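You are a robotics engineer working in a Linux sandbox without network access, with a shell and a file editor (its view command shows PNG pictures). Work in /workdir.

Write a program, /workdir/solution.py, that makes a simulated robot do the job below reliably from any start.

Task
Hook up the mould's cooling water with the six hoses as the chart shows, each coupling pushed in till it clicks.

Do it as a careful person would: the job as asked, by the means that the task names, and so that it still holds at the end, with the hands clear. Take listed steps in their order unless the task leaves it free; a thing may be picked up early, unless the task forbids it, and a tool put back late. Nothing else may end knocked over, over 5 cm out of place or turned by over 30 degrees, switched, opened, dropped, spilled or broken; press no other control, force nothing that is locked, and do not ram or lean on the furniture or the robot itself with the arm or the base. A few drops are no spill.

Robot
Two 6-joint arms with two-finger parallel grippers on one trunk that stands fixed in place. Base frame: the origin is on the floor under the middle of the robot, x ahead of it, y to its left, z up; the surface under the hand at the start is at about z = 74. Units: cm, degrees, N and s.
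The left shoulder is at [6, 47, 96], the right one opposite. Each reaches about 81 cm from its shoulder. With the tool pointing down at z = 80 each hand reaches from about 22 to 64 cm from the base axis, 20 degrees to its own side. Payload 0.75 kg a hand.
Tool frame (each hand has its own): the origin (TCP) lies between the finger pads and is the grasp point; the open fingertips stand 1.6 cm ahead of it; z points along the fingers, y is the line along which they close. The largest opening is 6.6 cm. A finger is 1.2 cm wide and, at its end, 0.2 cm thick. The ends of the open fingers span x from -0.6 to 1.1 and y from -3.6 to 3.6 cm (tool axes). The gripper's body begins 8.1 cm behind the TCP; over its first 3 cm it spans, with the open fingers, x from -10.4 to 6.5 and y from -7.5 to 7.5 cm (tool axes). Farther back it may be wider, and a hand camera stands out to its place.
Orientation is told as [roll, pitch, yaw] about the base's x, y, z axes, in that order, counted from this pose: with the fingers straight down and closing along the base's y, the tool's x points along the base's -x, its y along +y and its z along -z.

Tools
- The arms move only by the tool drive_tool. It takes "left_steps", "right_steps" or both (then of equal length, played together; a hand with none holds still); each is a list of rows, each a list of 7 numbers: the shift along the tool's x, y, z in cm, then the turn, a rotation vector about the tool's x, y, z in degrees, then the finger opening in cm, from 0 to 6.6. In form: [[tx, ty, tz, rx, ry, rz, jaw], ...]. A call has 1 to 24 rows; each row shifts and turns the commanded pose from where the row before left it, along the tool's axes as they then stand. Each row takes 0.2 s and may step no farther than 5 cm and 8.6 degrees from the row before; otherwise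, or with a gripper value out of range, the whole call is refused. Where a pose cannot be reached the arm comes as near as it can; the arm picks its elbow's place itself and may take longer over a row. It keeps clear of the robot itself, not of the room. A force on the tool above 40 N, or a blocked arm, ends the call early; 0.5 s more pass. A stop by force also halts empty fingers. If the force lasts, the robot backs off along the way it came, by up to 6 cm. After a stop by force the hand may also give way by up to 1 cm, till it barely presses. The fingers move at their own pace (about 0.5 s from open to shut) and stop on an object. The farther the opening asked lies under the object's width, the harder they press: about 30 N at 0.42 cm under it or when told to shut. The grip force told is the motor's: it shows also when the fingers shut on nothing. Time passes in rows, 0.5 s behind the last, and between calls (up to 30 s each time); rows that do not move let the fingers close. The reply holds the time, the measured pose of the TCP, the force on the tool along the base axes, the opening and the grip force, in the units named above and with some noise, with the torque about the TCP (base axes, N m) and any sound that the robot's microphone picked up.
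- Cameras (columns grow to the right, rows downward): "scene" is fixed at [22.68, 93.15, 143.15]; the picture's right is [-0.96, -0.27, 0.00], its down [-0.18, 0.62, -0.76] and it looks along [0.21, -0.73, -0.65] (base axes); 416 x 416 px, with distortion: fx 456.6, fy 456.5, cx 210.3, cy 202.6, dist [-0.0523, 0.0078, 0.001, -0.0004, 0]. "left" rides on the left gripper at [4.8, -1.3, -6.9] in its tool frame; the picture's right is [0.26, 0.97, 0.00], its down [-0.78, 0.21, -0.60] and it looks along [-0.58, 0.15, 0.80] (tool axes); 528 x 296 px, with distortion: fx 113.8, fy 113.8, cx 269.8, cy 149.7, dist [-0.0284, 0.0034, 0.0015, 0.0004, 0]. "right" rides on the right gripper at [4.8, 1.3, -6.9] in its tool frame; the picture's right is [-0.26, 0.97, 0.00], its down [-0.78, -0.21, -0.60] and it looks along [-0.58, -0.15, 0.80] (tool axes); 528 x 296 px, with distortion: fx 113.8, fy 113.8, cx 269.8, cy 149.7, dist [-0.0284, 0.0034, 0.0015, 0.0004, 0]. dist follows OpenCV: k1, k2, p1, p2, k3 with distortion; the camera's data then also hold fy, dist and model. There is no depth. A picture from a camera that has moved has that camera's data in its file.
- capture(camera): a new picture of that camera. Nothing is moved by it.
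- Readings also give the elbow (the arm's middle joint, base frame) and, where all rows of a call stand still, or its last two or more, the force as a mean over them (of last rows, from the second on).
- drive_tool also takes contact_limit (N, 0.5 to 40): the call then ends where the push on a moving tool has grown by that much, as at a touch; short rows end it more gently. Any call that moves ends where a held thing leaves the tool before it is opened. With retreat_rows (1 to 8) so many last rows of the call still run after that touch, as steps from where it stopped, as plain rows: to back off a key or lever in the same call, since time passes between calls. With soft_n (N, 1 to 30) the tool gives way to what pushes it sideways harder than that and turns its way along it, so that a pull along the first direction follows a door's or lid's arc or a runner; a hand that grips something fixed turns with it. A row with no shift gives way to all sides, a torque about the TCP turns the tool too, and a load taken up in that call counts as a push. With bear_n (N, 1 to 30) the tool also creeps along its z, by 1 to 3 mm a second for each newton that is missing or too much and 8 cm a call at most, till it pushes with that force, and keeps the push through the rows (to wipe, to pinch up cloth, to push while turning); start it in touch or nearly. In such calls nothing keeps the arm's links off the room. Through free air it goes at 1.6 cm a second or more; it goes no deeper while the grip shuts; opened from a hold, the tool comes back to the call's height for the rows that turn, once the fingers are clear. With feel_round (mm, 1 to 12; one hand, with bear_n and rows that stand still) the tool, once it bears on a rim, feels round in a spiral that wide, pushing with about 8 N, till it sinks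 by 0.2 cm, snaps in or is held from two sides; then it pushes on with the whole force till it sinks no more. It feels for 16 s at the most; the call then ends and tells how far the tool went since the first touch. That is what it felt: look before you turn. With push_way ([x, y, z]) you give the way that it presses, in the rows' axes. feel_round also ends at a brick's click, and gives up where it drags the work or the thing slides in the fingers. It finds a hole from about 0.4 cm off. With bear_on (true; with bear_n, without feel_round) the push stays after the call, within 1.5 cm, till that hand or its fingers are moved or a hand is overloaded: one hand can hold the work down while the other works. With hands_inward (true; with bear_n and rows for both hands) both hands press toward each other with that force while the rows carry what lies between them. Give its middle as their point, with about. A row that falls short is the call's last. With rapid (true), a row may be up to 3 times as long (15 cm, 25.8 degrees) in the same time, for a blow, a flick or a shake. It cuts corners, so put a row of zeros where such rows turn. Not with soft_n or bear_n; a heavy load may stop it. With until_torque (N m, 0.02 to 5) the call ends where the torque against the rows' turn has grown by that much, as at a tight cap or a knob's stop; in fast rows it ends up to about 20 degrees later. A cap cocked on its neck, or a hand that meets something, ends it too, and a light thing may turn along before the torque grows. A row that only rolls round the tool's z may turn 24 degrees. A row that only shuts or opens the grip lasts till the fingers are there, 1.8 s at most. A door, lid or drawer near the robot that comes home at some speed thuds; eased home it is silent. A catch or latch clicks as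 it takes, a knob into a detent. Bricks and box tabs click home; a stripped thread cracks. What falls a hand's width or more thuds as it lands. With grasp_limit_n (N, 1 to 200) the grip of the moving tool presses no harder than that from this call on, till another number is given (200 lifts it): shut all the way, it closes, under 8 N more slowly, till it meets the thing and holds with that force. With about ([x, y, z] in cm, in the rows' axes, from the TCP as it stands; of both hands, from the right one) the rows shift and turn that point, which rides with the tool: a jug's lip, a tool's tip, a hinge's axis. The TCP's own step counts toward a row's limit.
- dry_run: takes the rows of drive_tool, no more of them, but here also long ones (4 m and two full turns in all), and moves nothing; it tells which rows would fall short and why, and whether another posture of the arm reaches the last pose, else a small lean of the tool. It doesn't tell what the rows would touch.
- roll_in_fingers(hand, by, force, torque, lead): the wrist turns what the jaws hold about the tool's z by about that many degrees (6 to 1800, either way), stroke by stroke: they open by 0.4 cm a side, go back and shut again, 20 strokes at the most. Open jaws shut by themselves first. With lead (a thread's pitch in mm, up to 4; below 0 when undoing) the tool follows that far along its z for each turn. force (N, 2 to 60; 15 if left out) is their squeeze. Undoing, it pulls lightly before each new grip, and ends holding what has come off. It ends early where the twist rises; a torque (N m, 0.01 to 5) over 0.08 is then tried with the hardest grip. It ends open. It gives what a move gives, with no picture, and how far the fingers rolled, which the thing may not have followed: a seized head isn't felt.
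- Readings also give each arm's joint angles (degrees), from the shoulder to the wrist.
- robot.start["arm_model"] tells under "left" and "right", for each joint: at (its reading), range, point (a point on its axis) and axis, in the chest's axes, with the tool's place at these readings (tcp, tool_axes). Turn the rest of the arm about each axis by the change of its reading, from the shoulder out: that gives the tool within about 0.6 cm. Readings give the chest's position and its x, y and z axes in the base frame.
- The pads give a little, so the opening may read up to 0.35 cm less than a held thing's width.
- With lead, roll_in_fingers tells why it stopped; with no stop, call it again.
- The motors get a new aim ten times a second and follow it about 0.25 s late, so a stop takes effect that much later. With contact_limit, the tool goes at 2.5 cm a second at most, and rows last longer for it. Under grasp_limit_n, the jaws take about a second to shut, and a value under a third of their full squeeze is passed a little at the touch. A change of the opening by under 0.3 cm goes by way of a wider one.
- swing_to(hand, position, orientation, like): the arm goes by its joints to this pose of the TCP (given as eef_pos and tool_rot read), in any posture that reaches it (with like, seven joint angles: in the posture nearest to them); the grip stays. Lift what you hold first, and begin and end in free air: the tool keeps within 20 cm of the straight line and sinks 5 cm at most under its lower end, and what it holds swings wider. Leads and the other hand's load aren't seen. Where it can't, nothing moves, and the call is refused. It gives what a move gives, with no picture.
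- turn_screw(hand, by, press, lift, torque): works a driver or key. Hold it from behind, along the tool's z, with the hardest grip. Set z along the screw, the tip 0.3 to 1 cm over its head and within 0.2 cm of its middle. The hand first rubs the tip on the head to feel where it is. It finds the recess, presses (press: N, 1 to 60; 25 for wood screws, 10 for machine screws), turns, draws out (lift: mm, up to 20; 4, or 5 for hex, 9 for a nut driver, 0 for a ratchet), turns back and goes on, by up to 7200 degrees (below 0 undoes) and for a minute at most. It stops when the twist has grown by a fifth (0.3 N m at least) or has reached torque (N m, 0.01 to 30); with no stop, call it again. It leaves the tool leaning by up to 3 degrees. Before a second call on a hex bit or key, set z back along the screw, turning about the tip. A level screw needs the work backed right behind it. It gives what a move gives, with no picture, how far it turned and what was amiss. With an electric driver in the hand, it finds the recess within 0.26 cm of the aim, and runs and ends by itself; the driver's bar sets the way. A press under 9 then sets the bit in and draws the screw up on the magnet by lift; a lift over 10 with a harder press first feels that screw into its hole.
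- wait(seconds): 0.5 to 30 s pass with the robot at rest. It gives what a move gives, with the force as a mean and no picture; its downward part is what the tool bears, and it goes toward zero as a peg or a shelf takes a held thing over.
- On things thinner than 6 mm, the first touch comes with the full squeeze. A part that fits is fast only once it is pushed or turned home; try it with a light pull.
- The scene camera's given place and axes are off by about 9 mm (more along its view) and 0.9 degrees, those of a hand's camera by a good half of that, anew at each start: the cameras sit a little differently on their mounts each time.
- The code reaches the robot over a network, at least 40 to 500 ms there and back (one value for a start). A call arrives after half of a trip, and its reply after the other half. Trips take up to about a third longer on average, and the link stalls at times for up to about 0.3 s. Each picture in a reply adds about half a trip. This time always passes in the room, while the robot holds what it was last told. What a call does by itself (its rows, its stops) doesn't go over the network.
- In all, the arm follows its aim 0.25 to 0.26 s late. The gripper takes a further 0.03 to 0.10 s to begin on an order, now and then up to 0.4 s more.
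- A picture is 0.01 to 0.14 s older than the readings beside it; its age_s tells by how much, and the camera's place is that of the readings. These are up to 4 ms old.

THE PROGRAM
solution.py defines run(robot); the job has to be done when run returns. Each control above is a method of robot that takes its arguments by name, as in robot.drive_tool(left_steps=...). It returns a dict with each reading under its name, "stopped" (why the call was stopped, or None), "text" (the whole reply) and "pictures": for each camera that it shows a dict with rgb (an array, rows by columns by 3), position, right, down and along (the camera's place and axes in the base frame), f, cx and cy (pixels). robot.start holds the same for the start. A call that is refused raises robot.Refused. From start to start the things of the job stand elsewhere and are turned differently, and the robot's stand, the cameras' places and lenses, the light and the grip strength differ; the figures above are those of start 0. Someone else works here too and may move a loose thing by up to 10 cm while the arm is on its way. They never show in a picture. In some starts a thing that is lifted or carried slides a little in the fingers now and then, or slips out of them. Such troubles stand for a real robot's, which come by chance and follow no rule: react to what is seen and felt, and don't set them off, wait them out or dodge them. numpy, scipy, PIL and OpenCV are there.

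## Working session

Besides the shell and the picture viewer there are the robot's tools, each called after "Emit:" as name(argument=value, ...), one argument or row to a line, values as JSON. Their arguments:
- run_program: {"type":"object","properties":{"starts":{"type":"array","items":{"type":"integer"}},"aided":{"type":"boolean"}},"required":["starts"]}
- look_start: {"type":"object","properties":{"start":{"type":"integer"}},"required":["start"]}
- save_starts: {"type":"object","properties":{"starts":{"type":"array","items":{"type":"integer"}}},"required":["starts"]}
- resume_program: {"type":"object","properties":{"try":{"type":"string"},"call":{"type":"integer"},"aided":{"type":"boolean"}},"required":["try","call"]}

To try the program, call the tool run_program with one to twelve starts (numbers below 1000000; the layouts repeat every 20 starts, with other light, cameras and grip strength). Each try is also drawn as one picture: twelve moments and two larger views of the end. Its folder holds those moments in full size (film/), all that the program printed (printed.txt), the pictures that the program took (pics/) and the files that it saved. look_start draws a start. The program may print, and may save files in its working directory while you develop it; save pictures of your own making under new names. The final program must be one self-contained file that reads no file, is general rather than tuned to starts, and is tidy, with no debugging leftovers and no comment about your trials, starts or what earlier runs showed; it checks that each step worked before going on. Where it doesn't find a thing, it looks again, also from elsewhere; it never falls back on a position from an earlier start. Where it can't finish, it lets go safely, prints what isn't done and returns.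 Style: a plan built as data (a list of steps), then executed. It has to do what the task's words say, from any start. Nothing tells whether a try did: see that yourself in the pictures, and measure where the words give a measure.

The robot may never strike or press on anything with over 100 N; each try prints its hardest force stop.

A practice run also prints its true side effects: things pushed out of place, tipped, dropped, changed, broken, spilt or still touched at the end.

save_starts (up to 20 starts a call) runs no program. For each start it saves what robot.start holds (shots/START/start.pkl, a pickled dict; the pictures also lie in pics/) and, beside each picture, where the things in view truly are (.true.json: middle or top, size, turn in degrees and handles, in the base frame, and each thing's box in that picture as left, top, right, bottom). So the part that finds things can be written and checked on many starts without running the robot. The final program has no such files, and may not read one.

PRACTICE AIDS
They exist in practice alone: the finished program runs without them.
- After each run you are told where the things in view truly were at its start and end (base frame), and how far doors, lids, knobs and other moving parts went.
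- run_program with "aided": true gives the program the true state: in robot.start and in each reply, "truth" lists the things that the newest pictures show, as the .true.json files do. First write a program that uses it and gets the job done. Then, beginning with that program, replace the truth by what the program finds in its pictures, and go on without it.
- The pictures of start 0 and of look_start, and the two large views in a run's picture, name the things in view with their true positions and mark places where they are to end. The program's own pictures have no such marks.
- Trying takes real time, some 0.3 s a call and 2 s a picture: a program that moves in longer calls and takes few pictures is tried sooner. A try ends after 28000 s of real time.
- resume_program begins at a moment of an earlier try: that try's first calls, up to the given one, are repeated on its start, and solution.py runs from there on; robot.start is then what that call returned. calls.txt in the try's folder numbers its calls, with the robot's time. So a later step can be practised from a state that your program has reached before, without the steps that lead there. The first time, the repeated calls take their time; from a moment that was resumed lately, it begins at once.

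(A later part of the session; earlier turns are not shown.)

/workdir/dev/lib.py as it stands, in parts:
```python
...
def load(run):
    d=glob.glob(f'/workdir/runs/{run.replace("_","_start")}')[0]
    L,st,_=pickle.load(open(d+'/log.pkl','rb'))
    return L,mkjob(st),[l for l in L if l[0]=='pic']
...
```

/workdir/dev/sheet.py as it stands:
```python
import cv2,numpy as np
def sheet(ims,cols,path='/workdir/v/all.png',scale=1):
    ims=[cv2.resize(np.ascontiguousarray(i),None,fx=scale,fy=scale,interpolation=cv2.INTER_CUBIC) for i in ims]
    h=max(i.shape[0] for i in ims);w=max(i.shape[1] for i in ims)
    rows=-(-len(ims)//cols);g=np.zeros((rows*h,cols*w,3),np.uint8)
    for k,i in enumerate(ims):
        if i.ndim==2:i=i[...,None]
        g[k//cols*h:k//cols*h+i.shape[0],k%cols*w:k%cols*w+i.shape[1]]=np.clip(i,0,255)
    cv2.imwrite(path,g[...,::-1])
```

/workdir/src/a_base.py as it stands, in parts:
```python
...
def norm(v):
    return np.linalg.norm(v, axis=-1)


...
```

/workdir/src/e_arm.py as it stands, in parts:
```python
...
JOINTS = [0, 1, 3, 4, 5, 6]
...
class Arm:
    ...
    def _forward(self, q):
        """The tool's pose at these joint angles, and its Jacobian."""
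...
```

```bash
cd /workdir/dev && cat > ins.py <<'E'
import sys,re,numpy as np,pickle
np.set_printoptions(formatter={'float':lambda x:f'{x:5.2f}'})
nums=lambda s:[float(x) for x in re.findall(r'-?\d+\.?\d*',s)]
bad='all' not in sys.argv;E=[]
for run in [a for a in sys.argv[1:] if a!='all']:
    L=[l.rstrip().split(' ',3) for l in open('/workdir/runs/'+run.replace('_','_start')+'/notes.txt')]
    A=[];seat={}
    for t,c,p,r in L:
        w=r.split()
        if w[0]=='===': port=int(w[2])
        if w[0]=='entry':
            if not A or A[-1][3]: A.append([t,p,port,[]])
            A[-1][:3]=t,p,port
        if w[0] in('lead','enter','push') and 'TIP' in r:
            n=nums(r.split('TIP')[0]);T=nums(r.split('TIP')[1]);f=n.pop(0) if w[0]=='push' else 0
            if abs(T[3])>90: a=np.radians(T[3]);T[0]-=6*np.cos(a);T[1]-=6*np.sin(a);T[2]-=6*np.sin(np.radians(T[4]));T[3]-=180*np.sign(T[3]);T[4]*=-1
            A[-1][3].append((w[0],f,np.array(n[:3]),np.array(T),'True' in r,np.linalg.norm(n[3:6])))
            if len(A[-1][3])>1 and A[-1][3][-2][4]: seat[port]=np.array(T)
    for t,p,port,S in A:
        if port not in seat or not S: continue
        a=np.radians(S[0][3][3]);F=np.array([[np.cos(a),-np.sin(a),0],[np.sin(a),np.cos(a),0],[0,0,1]])
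        loc=lambda s:(s[3][:3]-np.r_[seat[port][:2],78.2])@F+[1.4,0,0]
        e=[s for s in S if s[0]=='enter'];ok=any(s[4] for s in S)
        est=np.mean([loc(s)-s[2] for s in S if s[0]=='lead'],0);E.append(np.r_[est,e[0][2]])
        if bad and ok: continue
        print(run,t,p,port,'ok ' if ok else 'BAD','bias',est,'ctl',e[0][2][1:],'true',loc(e[-1]),f'r{e[0][3][4]:.0f}',' '.join(f'{s[1]:.0f}:{loc(s)[0]:.1f}' for s in S if s[0]=='push')[:60],loc(S[-1])[1:],S[-1][3][3:]-[S[0][3][3],0])
print('mean',np.mean(E,0),'sd',np.std(E,0),len(E))
E
python3 ins.py 015_0 015_7 015_18 015_3
```

```text
015_0 100 p19 2 BAD bias [ 0.30 -0.15 -0.03] ctl [ 0.06 -0.09] true [ 0.49 -0.09  0.00] r2 7:0.5 [-0.09  0.00] [ 0.00  2.00]
015_0 148 p26 6 BAD bias [ 0.29  0.02 -0.07] ctl [ 0.00  0.02] true [ 0.39  0.00  0.01] r1 7:0.5 [ 0.00  0.06] [ 1.00  5.00]
015_0 200 p33 9 BAD bias [ 0.19  0.04 -0.07] ctl [ 0.22  0.21] true [ 0.10  0.34  0.10] r0 7:0.1 [ 0.34  0.00] [ 1.00  0.00]
015_0 374 p59 0 BAD bias [ 0.15 -0.03  0.05] ctl [-0.00 -0.08] true [ 0.38 -0.04 -0.05] r-1 7:0.5 [-0.08 -0.05] [ 0.00 -1.00]
015_0 534 p83 10 BAD bias [ 2.39  0.05  0.11] ctl [ 0.06 -0.01] true [ 1.49  0.04  0.00] r2 7:1.5 [ 0.04  0.00] [ 0.00  2.00]
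015_0 549 p85 10 BAD bias [ 2.63 -0.02  0.01] ctl [ 0.01 -0.04] true [ 1.49  0.04  0.00] r2 7:1.5 [ 0.04  0.00] [ 0.00  2.00]
015_0 561 p87 10 BAD bias [ 2.66  0.06  0.00] ctl [ 0.09 -0.01] true [ 1.49  0.04  0.00] r2 7:1.5 [ 0.04  0.00] [ 0.00  2.00]
015_0 631 p97 11 BAD bias [ 2.33 -0.08  0.04] ctl [-0.01 -0.02] true [ 1.40  0.00  0.00] r2 7:1.4 [ 0.00  0.00] [ 0.00  2.00]
015_7 235 p39 6 BAD bias [ 0.09 -0.10 -0.16] ctl [-0.05 -0.08] true [ 0.41 -0.07 -0.41] r-2 7:0.4 14:0.8 19:0.9 23:0.9 [ 0.00 -0.41] [ 3.00 -4.00]
015_7 356 p57 4 BAD bias [ 0.13 -0.03  0.08] ctl [ 0.05 -0.01] true [ 0.30  0.02  0.00] r2 7:0.4 [ 0.07  0.00] [ 0.00  2.00]
015_7 368 p59 4 BAD bias [-0.25 -0.05  0.29] ctl [ 0.05 -0.14] true [ 0.10  0.10  0.15] r2 7:0.3 14:0.7 19:0.7 23:0.8 [ 0.06  0.01] [ 3.00  4.00]
015_7 485 p75 0 BAD bias [ 0.04 -0.09  0.13] ctl [-0.05 -0.06] true [ 0.30  0.00  0.00] r0 7:0.5 14:0.8 19:0.9 23:0.9 26:0.9 [ 0.06  0.04] [ 0.00 -3.00]
015_7 502 p77 0 BAD bias [-0.30 -0.11  0.34] ctl [ 0.07  0.00] true [-0.01  0.05  0.30] r0 7:-0.0 14:-0.0 [ 0.05  0.30] [ 1.00  0.00]
015_7 516 p79 0 BAD bias [ 0.44 -0.03 -0.06] ctl [ 0.02 -0.02] true [ 0.49 -0.03  0.01] r1 7:0.7 [-0.01  0.01] [-1.00  4.00]
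015_7 548 p84 0 BAD bias [ 0.06 -0.11  0.14] ctl [-0.02  0.03] true [ 0.30 -0.02  0.00] r1 7:0.4 14:0.8 19:0.9 23:0.9 26:0.9 [-0.05 -0.01] [ 1.00 -4.00]
015_7 565 p86 0 BAD bias [-0.26  0.02  0.28] ctl [-0.06  0.02] true [-0.00 -0.02  0.25] r0 7:-0.0 [-0.02  0.20] [ 0.00  0.00]
015_18 125 p19 9 BAD bias [ 0.09 -0.00  0.06] ctl [ 0.07  0.11] true [ 0.30  0.02  0.01] r3 7:0.3 [ 0.07  0.01] [ 1.00  4.00]
015_18 234 p31 2 BAD bias [ 0.32 -0.06 -0.06] ctl [-0.01 -0.04] true [ 0.49 -0.03  0.00] r0 7:0.6 14:0.8 [ 0.02 -0.05] [ 0.00  1.00]
015_3 261 p46 3 BAD bias [ 0.19  0.06 -0.03] ctl [ 1.10 -0.11] true [-0.24  1.01 -0.10] r0 7:-0.2 [ 1.40 -0.55] [ 0.00  1.00]
015_3 278 p48 3 BAD bias [-0.28  0.03  0.29] ctl [ 0.16  0.02] true [-0.09  0.19  0.20] r1 7:0.0 [ 0.12  0.20] [-1.00  2.00]
015_3 294 p50 3 BAD bias [ 0.50  0.01 -0.16] ctl [ 0.75 -0.14] true [-0.05 -0.07 -0.60] r1 7:-0.0 [ 0.02 -0.83] [-1.00  7.00]
015_3 373 p62 4 BAD bias [ 0.16  0.13  0.05] ctl [-0.07 -0.03] true [ 0.19  0.02 -0.04] r2 7:0.4 [ 0.02 -0.04] [ 1.00  3.00]
015_3 430 p69 1 BAD bias [ 0.09 -0.01  0.11] ctl [-0.06  0.01] true [ 0.30  0.06  0.05] r0 7:0.3 [ 0.06  0.05] [ 0.00 -1.00]
015_3 495 p77 0 BAD bias [ 0.08 -0.09  0.09] ctl [ 0.04  0.01] true [ 0.28 -0.06 -0.05] r2 7:0.4 [ 0.02  0.05] [ 0.00  1.00]
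015_3 508 p79 0 BAD bias [-0.19 -0.07  0.29] ctl [-0.02 -0.05] true [ 0.09 -0.02  0.15] r1 7:0.1 14:0.6 19:0.9 23:1.0 26:1.0 28:1.0 [ 0.07  0.04] [ 1.00 -3.00]
015_3 528 p81 0 BAD bias [ 0.49 -0.08 -0.08] ctl [ 0.01 -0.01] true [ 0.50  0.01 -0.04] r0 7:0.7 [-0.03 -0.04] [ 0.00  3.00]
015_3 563 p86 0 BAD bias [ 0.08 -0.08  0.12] ctl [-0.16  0.03] true [ 0.38 -0.02  0.05] r1 7:0.5 14:0.8 19:0.9 23:1.2 26:1.2 28:1.2 [ 0.03 -0.06] [ 1.00 -3.00]
015_3 634 p94 8 BAD bias [ 0.32  0.07  0.08] ctl [ 0.07 -0.07] true [ 0.49  0.13 -0.04] r2 7:0.6 [ 0.04 -0.04] [-1.00  3.00]
015_3 648 p96 8 BAD bias [-0.05  0.16  0.28] ctl [ 0.07  0.01] true [ 0.10  0.35  0.20] r2 7:0.1 [ 0.35  0.20] [ 0.00  2.00]
015_3 661 p98 8 BAD bias [ 0.62  0.14 -0.12] ctl [ 0.07 -0.04] true [ 0.48  0.10 -0.03] r4 7:0.6 [ 0.10 -0.03] [-1.00  7.00]
015_3 753 p111 7 BAD bias [ 0.20  0.00  0.06] ctl [ 0.08 -0.12] true [ 0.40  0.00  0.00] r2 7:0.5 [ 0.00  0.00] [ 0.00  2.00]
mean [ 0.50 -0.01  0.07 -0.24  0.03 -0.02] sd [ 0.96  0.07  0.14  0.12  0.17  0.07] 68
```

```bash
cd /workdir/dev && cat > t16.py <<'E'
from lib import *
np.set_printoptions(formatter={'float':lambda x:f'{x:5.1f}'})
K=np.array([3.5,4,6.5,1.2,3,.4])
for a in sys.argv[1:]:
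  run,t0,t1=a.split(':');L,job,P=load(run);print(a)
  for i,l in enumerate(L):
    if l[0]=='move' and float(t0)<=l[5]['t']<=float(t1):
        arm=job.arms[l[1]=='right'];r=l[5];J=arm._forward(l[4])[2];F=np.array(r[l[1]+'_wrist_force']);M=np.array(r[l[1]+'_moment'])
        tau=-(F@J[:3]/100+M@J[3:]);sp=K*np.degrees(l[2][-1]-l[4])
        nx=next(x[1] for x in L[i:] if x[0]=='note')
        print(f"{r['t']:.0f} {nx[:8]:8} F",F,'tau',tau[:5],'spring',sp[:5],'dq',np.degrees(l[4]-l[3])[:5]*10,r['stopped'] and 'STOP' or '',r.get('heard') or '')
E
python3 t16.py 015_7:488:500 014_0:122:130 015_3:514:525
```

```text
015_7:488:500
489 lead [-0 F [-10.1   5.9   1.4] tau [  0.0  -1.0  -3.2   0.0  -2.2] spring [ -0.4   0.2   0.8  -1.1  -0.5] dq [ -0.5   6.8 -15.8  -3.1   7.9]  
490 lead [-0 F [-10.9   6.1   0.6] tau [ -0.1  -1.6  -3.6   0.0  -2.3] spring [ -0.5  -0.6   2.0  -1.0  -0.8] dq [ -1.1   6.8 -11.3  -2.2   5.3]  
492 lead [-0 F [-11.8   5.1   1.7] tau [ -0.8  -1.0  -3.4  -0.2  -2.4] spring [ -0.7  -1.5   4.7  -0.9  -1.5] dq [ -0.8   5.2 -11.1  -0.2   5.9]  
493 enter [- F [ -8.8   5.4  -0.6] tau [  0.2  -1.8  -3.2   0.1  -1.8] spring [ -0.8  -1.7   4.7  -0.9  -1.7] dq [ -0.6   0.2  -0.6   0.0   0.4]  
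494 enter [  F [-15.1   8.4   1.3] tau [ -0.1  -2.1  -4.8   0.1  -3.3] spring [ -0.5  -1.7   4.9  -0.8  -3.2] dq [ -3.7  16.7 -32.2  -0.7  21.0]  
495 push 7 [ F [-12.4   3.5   0.4] tau [ -1.6  -2.1  -3.9  -0.5  -2.7] spring [ -1.9  -3.0   3.3  -1.3  -3.5] dq [ -0.4  -0.4   1.3   0.5  -4.1]  
496 push 14  F [-13.5   3.7  -1.1] tau [ -1.9  -3.1  -4.6  -0.7  -2.9] spring [ -3.2  -4.0   2.9  -1.6  -4.2] dq [ -1.0   1.6  -6.3  -2.0  -0.1]  
497 push 19  F [-26.7   7.6  -0.7] tau [ -3.5  -4.8  -8.3  -1.1  -5.3] spring [ -4.5  -3.1  -2.7  -2.1  -4.0] dq [ -0.9   3.2  -7.9   0.5   3.5]  
498 push 23  F [-38.0  10.3   0.3] tau [ -5.3  -5.0 -10.3  -1.4  -6.5] spring [ -5.4  -3.7  -3.6  -2.4  -5.2] dq [ -0.9   4.8  -9.9   0.1   6.2]  
498 EXTRA st F [  6.6  -3.4   6.7] tau [  0.2   5.1   4.3   0.0   1.6] spring [ -6.4  -3.6  -6.0  -2.6  -6.7] dq [  0.1   2.9  -6.0   0.3   7.3] STOP 
014_0:122:130
123 push 8 [ F [ -4.8  -2.2  -1.0] tau [ -2.9  -1.3  -1.3  -0.8  -0.7] spring [ -3.0  -3.5   4.6  -0.3  -3.4] dq [ -2.5   0.4  -0.1   2.8  -3.9]  
124 push 14  F [ -8.1  -3.2  -0.5] tau [ -4.6  -1.3  -1.7  -1.4  -0.9] spring [ -5.6  -3.0  -0.5  -0.8  -2.7] dq [ -0.7  -0.1  -0.1  -0.5  -2.2]  
124 push 19  F [-17.3   2.5  -1.3] tau [ -5.8  -3.6  -5.3  -1.9  -3.0] spring [ -7.7  -3.1  -3.6  -1.3  -2.7] dq [ -0.6   0.5  -0.5  -1.1  -0.4]  
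125 push 23  F [-27.1   9.1  -1.0] tau [ -6.7  -4.9  -8.4  -2.5  -4.7] spring [ -9.3  -3.2  -4.4  -1.3  -3.2] dq [ -0.4   0.1  -2.7  -2.9   1.0]  
126 push 26  F [-21.4   0.2  -2.3] tau [ -8.4  -4.4  -6.0  -2.6  -3.2] spring [ -9.8  -3.8  -2.6  -1.7  -3.7] dq [ -3.1   3.3  -9.1   0.7   3.1]  snap
127 push 18. F [-27.8  11.1   1.8] tau [ -6.1  -3.5  -7.9  -1.9  -4.9] spring [ -7.8  -0.9  -7.2  -0.7  -1.7] dq [  0.0   1.9  -3.6   0.5   2.6]  
128 released F [  1.4  -0.5  -2.0] tau [  0.3  -0.8  -0.1   0.0   0.3] spring [  0.5  -4.7   4.3   0.8  -1.7] dq [  0.3   0.0   0.1  -0.4   0.0]  
129 released F [  1.0  -1.0  -0.5] tau [ -0.1  -0.2   0.2   0.0   0.1] spring [  0.6  -4.8   2.9   0.7  -0.7] dq [ -0.1   0.4   2.2   0.6  -3.3]  
015_3:514:525
514 lead [-0 F [ -7.1   3.5   0.8] tau [  0.3  -0.7  -2.6   0.1  -1.3] spring [ -0.3   6.1  -7.3  -0.8   1.1] dq [ -1.4   1.3  -3.7  -0.1   2.4]  
515 lead [-0 F [ -7.2   2.9   1.7] tau [  0.1  -0.3  -2.4   0.0  -1.3] spring [  0.3   5.9  -6.8  -0.7   0.7] dq [ -3.4   3.3  -5.8  -0.6   3.9]  
517 enter [- F [ -5.5   1.6   0.9] tau [ -0.2  -0.4  -1.9   0.0  -1.0] spring [  0.5   5.7  -7.0  -1.0   0.7] dq [ -1.5   2.1  -3.2   2.9   0.9]  
518 enter [  F [ -8.5   2.7   0.4] tau [ -0.2  -1.1  -3.1  -0.0  -1.6] spring [ -0.2   5.6  -8.6  -0.9   1.2] dq [ -2.5   9.2 -14.6  -4.2   7.3]  
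519 push 7 [ F [-12.3   1.3  -2.7] tau [ -1.4  -3.2  -5.1  -0.4  -2.3] spring [ -1.7   4.0  -9.3  -1.3  -0.5] dq [ -0.2   0.5  -0.7  -1.1   0.7]  
520 push 14  F [ -6.8  -2.6  -2.8] tau [ -2.2  -2.5  -3.1  -0.8  -1.4] spring [ -2.5   3.2  -9.5  -1.7  -0.8] dq [ -2.5  -0.1  -3.9  -0.9  -2.6]  
521 push 19  F [-22.3  -1.0  -0.7] tau [ -3.9  -3.6  -7.8  -1.4  -4.0] spring [ -4.1   3.4 -13.2  -2.0  -1.4] dq [ -1.6   3.1  -7.5  -2.0   4.1]  
522 push 23  F [-29.6  -1.3  -1.1] tau [ -5.0  -4.4 -10.0  -1.8  -4.8] spring [ -5.2   2.4 -13.8  -2.3  -3.0] dq [ -1.5   5.4  -9.0  -0.1   7.1]  
522 push 26  F [-36.7  -0.3   0.6] tau [ -5.8  -4.4 -11.8  -1.8  -5.8] spring [ -6.3   2.5 -16.8  -2.6  -3.7] dq [ -0.3   1.3  -2.4   0.1   3.3]  
524 EXTRA st F [ -5.1   2.4   4.5] tau [  0.3   2.0  -0.1  -0.0  -0.2] spring [ -6.9   2.1 -16.7  -2.9  -4.8] dq [  0.3   0.6  -1.5   1.1   2.6] STOP 
```

```bash
cd /workdir/dev && cat > t17.py <<'E'
from lib import *
for run in('015_0','015_7','015_3'):
  L,job,P=load(run)
  for arm in job.arms:
    M=[l for l in L if l[0]=='move' and l[1]==arm.side]
    for name in('pinv','inv'):
      X=[];Y=[]
      for a,b in zip(M,M[1:]):
        if norm(a[4]-b[4])>.06 or a[5]['stopped'] or b[5]['stopped']: continue
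        J=arm._forward(b[4])[2].copy();J[:3]/=100
        A=np.linalg.pinv(J[:3].T) if name=='pinv' else np.linalg.inv(J.T)[:3]
        d=np.degrees(b[2][-1]-b[4]-a[2][-1]+a[4])
        X.append(-A*d);Y.append(np.array(b[5][arm.side+'_wrist_force'])-a[5][arm.side+'_wrist_force'])
      X=np.vstack(X);Y=np.hstack(Y);k=np.linalg.lstsq(X,Y,rcond=None)[0]
      print(run,arm.side,name,k,Y.std().round(1),(Y-X@k).std().round(1))
    print('  q-read',np.std([np.degrees(l[4])-np.array(l[5][arm.side+'_joint angles'])[JOINTS] for l in M],0))
E
python3 t17.py
```

```text
015_0 left pinv [   2.09    1.21    6.28    1.16    1.79 2855.66] 5.8 2.9
015_0 left inv [ 2.5   1.1   2.45  1.74 -1.28 -0.67] 5.8 2.6
  q-read [0.04 0.04 0.05 0.05 0.06 0.06]
015_0 right pinv [  2.28   1.57   7.74   1.95   6.24 301.64] 6.1 3.3
015_0 right inv [ 2.46  1.42  1.9  -0.33 -3.55 -0.19] 6.1 3.0
  q-read [0.04 0.05 0.08 0.05 0.06 0.05]
015_7 left pinv [     1.97      1.7       5.4       4.26      3.   -10817.98] 4.8 2.6
015_7 left inv [ 2.58  1.24  1.51  0.05 -1.67 -0.62] 4.8 2.6
  q-read [0.03 0.04 0.06 0.05 0.06 0.06]
015_7 right pinv [    2.04     1.58     4.88     3.41     2.75 -1017.75] 5.9 3.2
015_7 right inv [ 2.98  1.34  1.61  2.7  -1.84 -1.13] 5.9 3.2
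  q-read [0.03 0.04 0.06 0.06 0.06 0.07]
015_3 left pinv [   2.23    1.75    4.83    2.63    4.12 -707.67] 5.8 3.3
015_3 left inv [ 2.05  1.59  1.26 -3.92 -1.38  0.51] 5.8 3.4
  q-read [0.03 0.04 0.06 0.05 0.06 0.06]
015_3 right pinv [   2.14    1.94    6.35    2.91    4.31 2408.88] 7.2 4.0
015_3 right inv [ 2.05  1.66  2.08 -1.89 -2.09 -0.03] 7.2 3.6
  q-read [0.03 0.04 0.07 0.05 0.07 0.06]
```

```bash
cd /workdir/dev && cat > push.py <<'E'
import sys,re,numpy as np
nums=lambda s:[float(x) for x in re.findall(r'-?\d+\.?\d*',s)]
for run in sys.argv[1:]:
    cur=''
    for l in open('/workdir/runs/'+run.replace('_','_start')+'/notes.txt'):
        t,c,p,r=l.rstrip().split(' ',3);w=r.split()
        if w[0]=='===': port=w[2]
        if w[0]=='grasp' and w[2] in('left','right'): side=w[2][0]
        if w[0]=='push':
            n=nums(r.split('TIP')[0]);T=nums(r.split('TIP')[1]) if 'TIP' in r else [0]*5
            if n[0]>10 and not cur.endswith('!'): cur+=f' | {n[0]:.0f}:{np.linalg.norm(n[4:7]):.0f} {n[1]*10:.0f},{n[2]*10:.0f},{n[3]*10:.0f}'+(f' r{T[4]*(1 if abs(T[3])<90 else -1):.0f}' if int(port)<10 and 'TIP' in r else '')+('!' if 'True' in r else '')
        elif cur:
            if cur.count('|')>1: print(run,port,side,cur.replace('-0','0'))
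            cur=''
E
python3 push.py 015_0 015_18
```

```text
015_0 5 l  | 14:20 6,0,0 r2 | 19:25 8,0,0 r1 | 23:21 11,0,0 r1!
015_0 2 l  | 14:13 8,0,0 r-1 | 19:23 11,0,0 r-1 | 23:25 15,0,0 r-2!
015_0 6 l  | 14:13 10,1,0 r0 | 19:28 11,1,-1 r0 | 23:26 15,1,0 r-1!
015_0 9 r  | 14:10 11,0,-1 r0 | 19:21 13,0,-1 r0 | 23:24 13,0,-1 r0 | 26:23 17,0,0 r-1!
015_0 3 l  | 14:18 6,0,1 r-1 | 19:26 8,0,1 r-1 | 23:20 11,0,2 r-2!
015_0 1 l  | 14:16 6,0,0 r-1 | 19:23 8,0,0 r-2 | 23:30 9,0,0 r-2 | 26:27 12,0,1 r-3!
015_0 0 l  | 14:13 5,0,-1 r-3 | 19:17 8,0,2 r-6 | 23:28 11,0,2 r-7 | 26:35 11,0,1 r-7 | 28:35 13,0,1 r-6 | 29:34 13,0,1 r-6
015_0 0 l  | 14:16 8,0,-1 r1 | 19:23 9,0,0 r0 | 23:20 12,0,2 r-1!
015_0 8 r  | 14:20 7,0,1 r0 | 19:24 9,0,1 r0 | 23:28 9,0,1 r0 | 26:29 9,0,1 r0 | 28:30 13,0,2 r-1!
015_0 10 r  | 14:12 7,0,0 | 19:18 9,1,0 | 23:17 13,0,1!
015_0 11 r  | 14:9 9,0,-1 | 19:18 11,0,-1 | 23:16 14,0,-1!
015_18 6 l  | 14:19 7,1,0 r2 | 19:25 9,1,0 r0 | 23:24 12,2,1 r-1 | 26:29 15,2,1 r-1!
015_18 9 r  | 14:14 9,-1,1 r-1 | 19:26 12,0,2 r-2 | 23:29 15,0,2 r-2 | 26:26 20,0,2 r-2!
015_18 5 l  | 14:16 7,1,0 r2 | 19:27 9,1,-1 r2 | 23:27 14,2,0 r1!
015_18 2 l  | 14:11 8,2,1 r-2 | 19:22 10,2,1 r-2 | 23:21 13,2,1 r-2!
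015_18 3 l  | 14:20 7,1,3 r-3 | 19:29 9,1,3 r-3 | 23:28 11,1,3 r-4 | 26:30 16,1,4 r-5 | 28:35 20,1,4 r-4!
015_18 1 l  | 14:15 8,1,0 r-2 | 19:24 10,1,0 r-2 | 23:23 13,1,0 r-3!
015_18 0 l  | 14:15 6,0,0 r-2 | 19:20 9,1,2 r-4 | 23:26 10,1,2 r-4 | 26:32 11,1,1 r-4 | 28:26 14,1,1 r-4 | 29:30 16,1,1 r-3!
015_18 8 r  | 14:19 7,0,0 r1 | 19:27 9,0,1 r0 | 23:23 13,0,2 r-1!
015_18 10 r  | 14:14 6,0,0 | 19:24 9,0,1 | 23:28 10,1,1 | 26:33 12,1,2 | 28:31 15,1,2 | 29:29 17,1,2!
015_18 11 r  | 14:10 6,0,0 | 19:20 8,0,1 | 23:27 10,0,1 | 26:23 13,0,2!
```

```bash
cd /workdir/runs && grep -hE " (hanging|regrip) " 015_start{7,3}/notes.txt | tr -s ' ' | cut -c1-190 | head -16; awk '$1>=100 && $1<=112' 015_start3/notes.txt | cut -c1-140 | tr -s ' ' | tail -9;  awk '$1>=250 && $1<=272' 015_start3/notes.txt | grep -v "entry\|held" | cut -c1-170 | tr -s ' '
```

```text
90 c60 p17 hanging u(55.17 -8.07 78.41 y0 r0 f1.00) u(55.02 -8.17 78.35 y2 r3 f0.55) TRUE u(55.90 -8.00 78.10 y2 r2 f1.00)
93 c62 p17 regrip [-3.6 -3.3 -0.4] [0. 0.08 0.19] w0.02 TIP [58.88 -7.9 78.21] y0 r6
204 c133 p34 hanging u(51.38 -26.95 78.19 y-2 r0 f1.00) u(51.14 -26.96 78.21 y-1 r2 f0.65) TRUE u(51.80 -26.80 78.10 y180 r2 f1.00)
207 c135 p34 regrip [ 1.1 0.6 -0.9] [-0.23 0.11 0.01] w1.12 TIP [ 48.8 -26.7 78.2] y178 r2
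249 c170 p40 hanging u(55.54 -12.25 78.19 y0 r0 f1.00) u(55.16 -12.38 78.18 y3 r3 f0.77) TRUE u(55.90 -12.20 78.00 y-177 r3 f1.00)
252 c172 p40 regrip [ 2.5 1.8 -1.4] [0.22 0.03 0.76] w0.0 TIP [ 52.91 -12.25 78.26] y-179 r5
382 c271 p60 hanging d(55.25 -3.85 78.36 y0 r0 f1.00) d(54.74 -3.92 78.22 y1 r3 f0.61) TRUE u(55.70 -3.70 78.00 y1 r5 f1.00)
386 c273 p60 regrip [-4.6 -2.4 -1.3] [0.03 0.08 0.17] w0.01 TIP [58.68 -3.7 78.21] y0 r6
615 c450 p93 hanging a(53.03 20.41 78.21 y-5 r0 f1.00) a(52.80 20.36 78.12 y-3 r1 f0.80) TRUE u(53.00 20.20 78.10 y-4 r2 f1.00)
618 c452 p93 regrip [-3.4 2.5 0.3] [0.08 0.08 0.21] w1.22 TIP [55.99 20.09 78.2 ] y-4 r2
736 c539 p111 hanging a(51.33 -31.57 78.09 y-2 r0 f1.00) a(51.21 -31.52 78.03 y-3 r1 f0.72) TRUE u(52.20 -26.80 78.10 y178 r2 f1.00)
738 c541 p111 regrip [-1.7 -1. -0.2] [0.03 0.06 0.07] w1.11 TIP [ 49.2 -26.7 78.2] y178 r2
780 c577 p117 hanging a(51.02 -39.78 78.08 y-2 r0 f1.00) a(50.93 -39.71 78.02 y-4 r0 f0.84) TRUE u(52.20 -26.80 78.10 y178 r2 f1.00)
783 c579 p117 regrip [-0.5 0.5 -0.4] [-0.1 0. -0.03] w1.13 TIP [ 49.2 -26.7 78.2] y178 r2
100 c65 p17 hanging u(50.49 -1.88 78.39 y1 r0 f1.00) u(50.69 -1.82 78.37 y1 r-0 f0.52) TRUE u(51.30 -2.10 78.20 y0 r0 f1.00)
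103 c67 p17 regrip [5.7 4.7 0.4] [-0.06 -0.06 0.2 ] w1.12 TIP [54.3 -2.15 78.2 ] y-1 r0
105 c69 p17 push 14 [ 1.78 -0.24 0.12] [-13.3 -5. 0.2] False w1.12 TIP [54.3 -2.04 78.25] y3 r1
106 c70 p17 push 19 [ 1.9 -0.03 0.32] [-24.6 -10.9 0.3] False w1.12 TIP [54.4 -2.1 78.2] y0 r-2
107 c71 p17 push 23 [ 1.92 -0.01 0.28] [-26.9 -6.7 1.2] False w1.12 TIP [54.4 -2.15 78.2 ] y-1 r-2
107 c72 p17 push 26 [1.93 0.01 0.27] [-35. -11.5 0.8] False w1.12 TIP [54.4 -2.15 78.2 ] y-1 r-2
108 c73 p17 push 28 [1.93 0.01 0.26] [-37.1 -12.7 1.1] False w1.12 TIP [54.4 -2.15 78.25] y-1 r-1
109 c74 p17 EXTRA stopped in row 1 (right hand): the force on the tool passed its limit at 40 N (the readings are from after the stop); the 
109 c74 p17 push 29 [1.85 0.02 0.21] [-5. -4.4 -0.9] False w1.12 TIP [54.4 -2.15 78.15] y-1 r-1
112 c76 p17 released [ 7.5 9.5 -1. ] w2.49 TIP [54.4 -2.15 78.2 ] y-1 r0
112 c76 p17 FAILED 6
252 c157 p44 EXTRA stopped in row 5 (left hand): the force on the tool passed its limit at 40 N (the readings are from after the stop); the commanded pose is now the meas
252 c157 p44 down [-0.08 0.09 -0.1 ] [0.3 1. 4.9]
254 c158 p44 width 1.68 [ 3.9 -3.9 -6.2] 21.40
258 c160 p45 port [0. 0. 0.] 0.00 [52.98 15.23 78.2 ]
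261 c162 p46 port [-0.21 0. 0.08] 0.49 [53.15 15.34 78.16]
263 c163 p46 lead [-3.22 2.2 0.87] [ 1.6 -1.8 2.8] w1.68 TIP [50.03 16.72 79.05] y12 r-1
264 c164 p46 lead [-1.58 1. 1.64] [-3.9 3.7 1.3] w1.68 TIP [51.93 15.82 79.85] y12 r1
266 c165 p46 lead [-1.36 1.23 0.96] [-3.4 3.6 1.2] w1.68 TIP [52.04 16.07 79.1 ] y11 r0
268 c166 p46 lead [-1.09 1.18 0.59] [-7.7 6.9 0.8] w1.68 TIP [52.33 16.12 78.8 ] y12 r0
269 c167 p46 lead [-0.97 1.09 0.27] [-2.7 1.7 1.5] w1.68 TIP [52.43 16.02 78.4 ] y12 r0
271 c168 p46 enter [-0.92 1.1 -0.11] [-8. 5.5 2.3] w1.68 TIP [52.54 16.07 78.1 ] y11 r0
```

View /workdir/runs/015_start18/film.png

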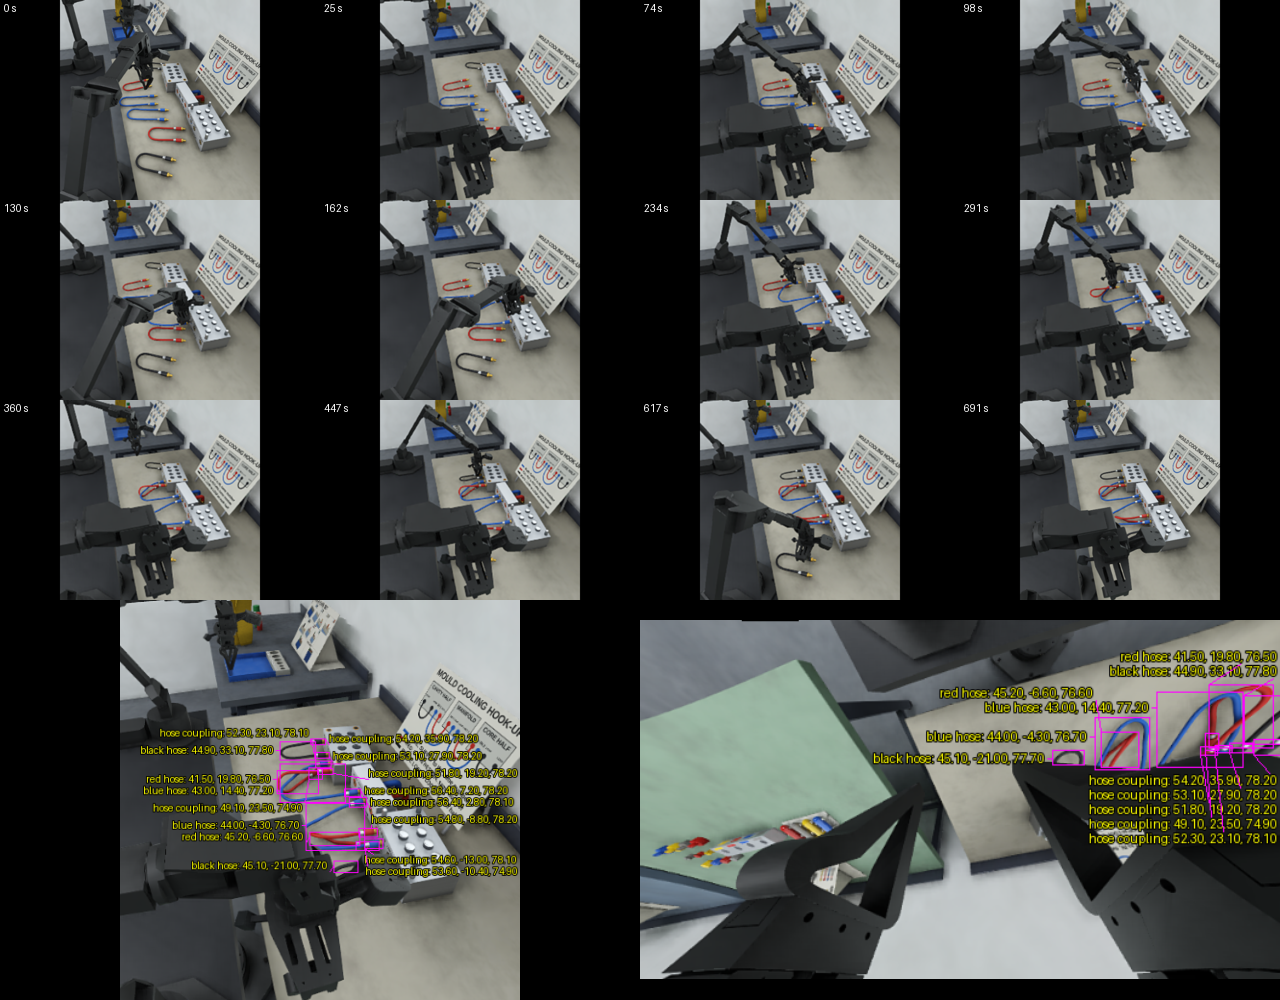

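```bash
cd /workdir && wc -l src/*.py && cat src/a_base.py src/e_arm.py
```

```text
   82 src/a_base.py
  153 src/b_view.py
  149 src/c_ports.py
  186 src/d_coupling.py
  165 src/e_arm.py
  493 src/f_job.py
   43 src/z_dev.py
 1271 total
"""Hooks up the mould's cooling water: six hoses, twelve couplings, each pushed in till it clicks.

The hand cameras find the ports and the couplings. Each coupling is gripped by its sleeve,
measured in the fingers right in front of its port, led along the port's axis and pushed home.
Lengths are in cm and forces in N.
"""
import copy
import itertools
from dataclasses import dataclass

import cv2
import numpy as np
from scipy.optimize import least_squares
from scipy.spatial.transform import Rotation
from scipy.special import ndtr

# The ports from left to right, as the chart has them.
PORTS = ['cavity outer LOOP', 'cavity inner LOOP', 'IN 1', 'OUT 1',
         'RETURN 1', 'SUPPLY 1', 'SUPPLY 2', 'RETURN 2',
         'OUT 2', 'IN 2', 'core inner LOOP', 'core outer LOOP']

# Cavity half, manifold and core half: ring colours and the ports' distances from the first one.
BLOCKS = [(('black', 'black', 'blue', 'red'), np.array([0, 8.2, 12.8, 17.0])),
          (('red', 'blue', 'blue', 'red'), np.array([0, 4.2, 8.4, 12.6])),
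          (('red', 'blue', 'black', 'black'), np.array([0, 4.2, 8.8, 17.0]))]
PORT_COLOURS = [colour for colours, _ in BLOCKS for colour in colours]
PORT_RADII = np.array([0.44, 0.86, 1.33])
TABLE_Z = 74.0
PORT_Z = TABLE_Z + 4.2
LYING_Z = TABLE_Z + 0.87

# A coupling along its axis, counted from its middle: from, to, radius, what it is made of.
PARTS = [(-3.9, -3.0, 0.46, 'colour'), (-3.0, -1.8, 0.58, 'steel'), (-1.8, 0.8, 0.87, 'colour'),
         (0.8, 1.6, 0.92, 'brass'), (1.6, 3.0, 0.41, 'brass')]
TIP = 3.0
FERRULE = -2.65
DETENT = 1.0
SEATED = 1.4
HOSE_LENGTH = {'blue': 39.0, 'red': 30.0, 'black': 26.0}

UP = np.array([0.0, 0.0, 1.0])
FINGERS_DOWN = np.diag([-1.0, 1.0, -1.0])


# ---------------------------------------------------------------- geometry

def norm(v):
    return np.linalg.norm(v, axis=-1)


def unit(v):
    return v / (norm(v)[..., None] + 1e-12)


def turn(rotvec):
    return cv2.Rodrigues(np.array(rotvec, float))[0]


def turn_of(R):
    return Rotation.from_matrix(R).as_rotvec()


def euler(order, degrees):
    return Rotation.from_euler(order, degrees, degrees=True).as_matrix()


def heading(yaw, rise=0.0):
    """Unit vectors for angles in radians."""
    yaw, rise = np.broadcast_arrays(yaw, rise)
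    return np.stack([np.cos(yaw) * np.cos(rise), np.sin(yaw) * np.cos(rise), np.sin(rise)], -1)


def frame_along(axis):
    """Axes with x along the given one and y level."""
    side = unit(np.cross(UP, axis))
    return np.stack([axis, side, np.cross(axis, side)], -1)


def grid(*values):
    return np.array(list(itertools.product(*values)), float)


# ---------------------------------------------------------------- arms

JOINTS = [0, 1, 3, 4, 5, 6]
OPEN = 6.6
# How far each joint gives, in radians for a N cm.
GIVE = np.radians(1 / np.array([3.5, 4.0, 6.5, 1.2, 3.0, 0.4])) / 100
LEAST_MOVE = np.radians([0.04, 0.05, 0.06, 0.12, 0.12, 0.4])


class Arm:
    """One arm. Its joints stop short of their aim, by friction and weight; this lag is learnt
    for each joint and direction and added to the aim."""

    def __init__(self, robot, side):
        self.robot, self.side = robot, side
        model = robot.start['arm_model'][side]
        chest = np.array(robot.start['chest position'])
        self.home_q = np.radians(model['at'])[JOINTS]
        self.limits = np.radians(model['range'])[JOINTS]
        self.pivots = np.array(model['point'])[JOINTS] + chest
        self.axes = unit(np.array(model['axis'])[JOINTS])
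        self.home_p = np.array(model['tcp']) + chest
        self.home_R = Rotation.from_matrix(np.array(model['tool_axes']).T).as_matrix()
        self.shoulder = self.pivots[1]
        self.sign = np.sign(self.shoulder[1])
        self.lags = np.radians([(-0.15, 0.2), (-1.4, 0.7), (-0.4, 0.5), (-0.2, 0.2), (-0.3, 0.25),
                                (-0.15, 0.2)])
        self.lag_doubt = np.tile([[0.2, 0.1], [0.1, 0.2]], (6, 1, 1))
        self.offset, self.mount_error = np.zeros(6), np.zeros(3)
        self.jaw = OPEN
        self._read(robot.start)
        self.aim, self.lag = self.q, np.zeros(6)

    def _read(self, reply):
        self.read_p = np.array(reply[self.side + '_eef_pos'])
        self.read_R = euler('xyz', reply[self.side + '_tool_rot']) @ FINGERS_DOWN
        self.q = self._solve(self.read_p, self.read_R,
                             np.radians(reply[self.side + '_joint angles'])[JOINTS])
        self.force = np.array(reply[self.side + '_wrist_force'])
        self.width = reply[self.side + '_grip_width']
        self.clicked = any(word in str(reply.get('heard')) for word in ('snap', 'click'))

    def _forward(self, q):
        """The tool's pose at these joint angles, and its Jacobian."""
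        R, t, axes, pivots = np.eye(3), np.zeros(3), [], []
        for axis, pivot, angle in zip(self.axes, self.pivots, q - self.home_q):
            axes.append(R @ axis)
            pivots.append(R @ pivot + t)
            R = R @ turn(axis * angle)
            t = pivots[-1] - R @ pivot
        p = R @ self.home_p + t
        return p, R @ self.home_R, np.c_[np.cross(axes, p - np.array(pivots)), axes].T

    def _solve(self, p, R, q):
        weight = np.array([1, 1, 1, 20, 20, 20])
        for _ in range(40):
            now_p, now_R, jacobian = self._forward(q)
            error = np.r_[p - now_p, turn_of(R @ now_R.T)] * weight
            if norm(error) < 1e-3:
                break
            jacobian = jacobian * weight[:, None]
            step = np.linalg.solve(jacobian.T @ jacobian + 0.05 * np.eye(6), jacobian.T @ error)
            q = np.clip(q + step * min(1, 0.3 / (abs(step).max() + 1e-9)), *self.limits.T)
        return q

    def joints_for(self, p, R, near=None):
        """What the joints read when the tool truly has this pose."""
        return self._solve(p, R, (self.q if near is None else near) + self.offset) - self.offset

    def pose(self, q=None):
        """Where the tool truly is, now or at these readings of the joints."""
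        return self._forward((self.q if q is None else q) + self.offset)[:2]

    def stretch(self, p, R):
        """The distance from the shoulder to the wrist at this pose; the arm is 60 cm long."""
        return norm(p - 20 * R[:, 2] - self.shoulder)

    def peep(self, R):
        """The step aside that lets the camera see between the fingers what was right ahead."""
        return -0.8 * (1.3 * self.sign + self.mount_error[1]) * R[:, 1]

    def drive(self, aims, rest=0):
        """Lead the motors' aim through these joint angles. False if the call was stopped."""
        rows = []
        p, R, _ = self._forward(self.aim)
        for aim in aims:
            next_p, next_R, _ = self._forward(aim)
            shift, spin = next_p - p, turn_of(R.T @ next_R)
            count = int(max(norm(shift) / 4.9, np.degrees(norm(spin)) / 8.5)) + 1
            for _ in range(count):
                rows.append(np.r_[shift @ R / count, np.degrees(spin) / count, self.jaw].tolist())
                R = R @ turn(spin / count)
            p, self.aim = next_p, aim
        rows += [[0, 0, 0, 0, 0, 0, self.jaw]] * rest
        for first in range(0, len(rows), 24):
            reply = self.robot.drive_tool(**{self.side + '_steps': rows[first:first + 24]})
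            before = self.q  #DEV
            self._read(reply)
            log_move(self, before, aims, reply)  #DEV
            if reply['stopped'] or 'commanded pose is now' in reply['text']:
                self.aim = self.q
                return False
        return True

    def move(self, *poses, learn=True):
        """Go through these poses in straight lines and ease into the last one."""
        p, R = self.pose()
        path = [self.q]
        for next_p, next_R in poses:
            spin = turn_of(R.T @ next_R)
            count = int(max(norm(next_p - p) / 3.6, np.degrees(norm(spin)) / 7)) + 1
            for share in np.arange(1, count + 1) / count:
                path.append(self.joints_for(p + share * (next_p - p), R @ turn(share * spin),
                                            path[-1]))
            stride, p, R = norm(next_p - p) / count, next_p, next_R
        aims, way, lag = [], np.zeros(6), self.aim - self.q
        for before, q in zip(path, path[1:]):
            way = np.where(abs(q - before) > LEAST_MOVE, np.sign(q - before), way)
            lag = np.where(way == 0, lag, np.where(way > 0, self.lags[:, 1], self.lags[:, 0]))
            if not aims and norm(lag - self.aim + self.q) > 0.02:
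                aims.append(before + 0.8 * lag + 0.2 * (self.aim - self.q))
            aims.append(q + lag)
        to_go = np.array([0.6, 0.3, 0.1, 0]) / max(stride, 1) ** 0.6
        aims[-1:] = aims[-1] - np.outer(to_go, path[-1] - path[-2])
        done, self.lag = self.drive(aims), lag
        LOG.append(('way', way, lag, learn and done))  #DEV
        if done and learn:
            self._learn(way, min(norm(path[-1] - path[0]), 0.5))
        return done

    def _learn(self, way, travel):
        """Update the lags (a Kalman filter); a joint's two lags drift together with its load."""
        self.lag_doubt += (0.6 * travel) ** 2 * (1 + 0.2 * np.eye(2)) + 0.003
        for joint in np.flatnonzero(way):
            side, doubt = int(way[joint] > 0), self.lag_doubt[joint]
            gain = doubt[side] / (doubt[side, side] + 0.015)
            miss = self.aim[joint] - self.q[joint] - self.lags[joint, side]
            self.lags[joint] += gain * np.clip(miss, -0.015, 0.015)
            doubt -= np.outer(gain, doubt[side])

    def press(self, p, R, force):
        """Aim as far beyond the pose as it takes the soft joints to push there with this force."""
        q = self.joints_for(p, R)
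        return self.drive([q + self.lag + GIVE * (force @ self._forward(q)[2][:3])])

    def grip(self, jaw):
        """Stop pressing on anything, then move the fingers."""
        self.jaw = jaw
        return self.drive([self.q + self.lags.mean(1)], rest=2)

    def look(self):
        picture = self.robot.capture(camera=self.side)['pictures'][self.side]
        log_picture(self, picture)  #DEV
        return self.correct(View(picture, self.read_p, self.read_R, self.q, self.width))

    def correct(self, view):
        """Give a view its true place and mark what the fingers hide."""
        p, R = self.pose(view.joints)
        view.place(p - R @ self.mount_error, R)
        view.free[:] = 1
        for sign in (-1, 1):
            view.hide(p + finger_corners(view.width, sign) @ R.T)
        return view
```

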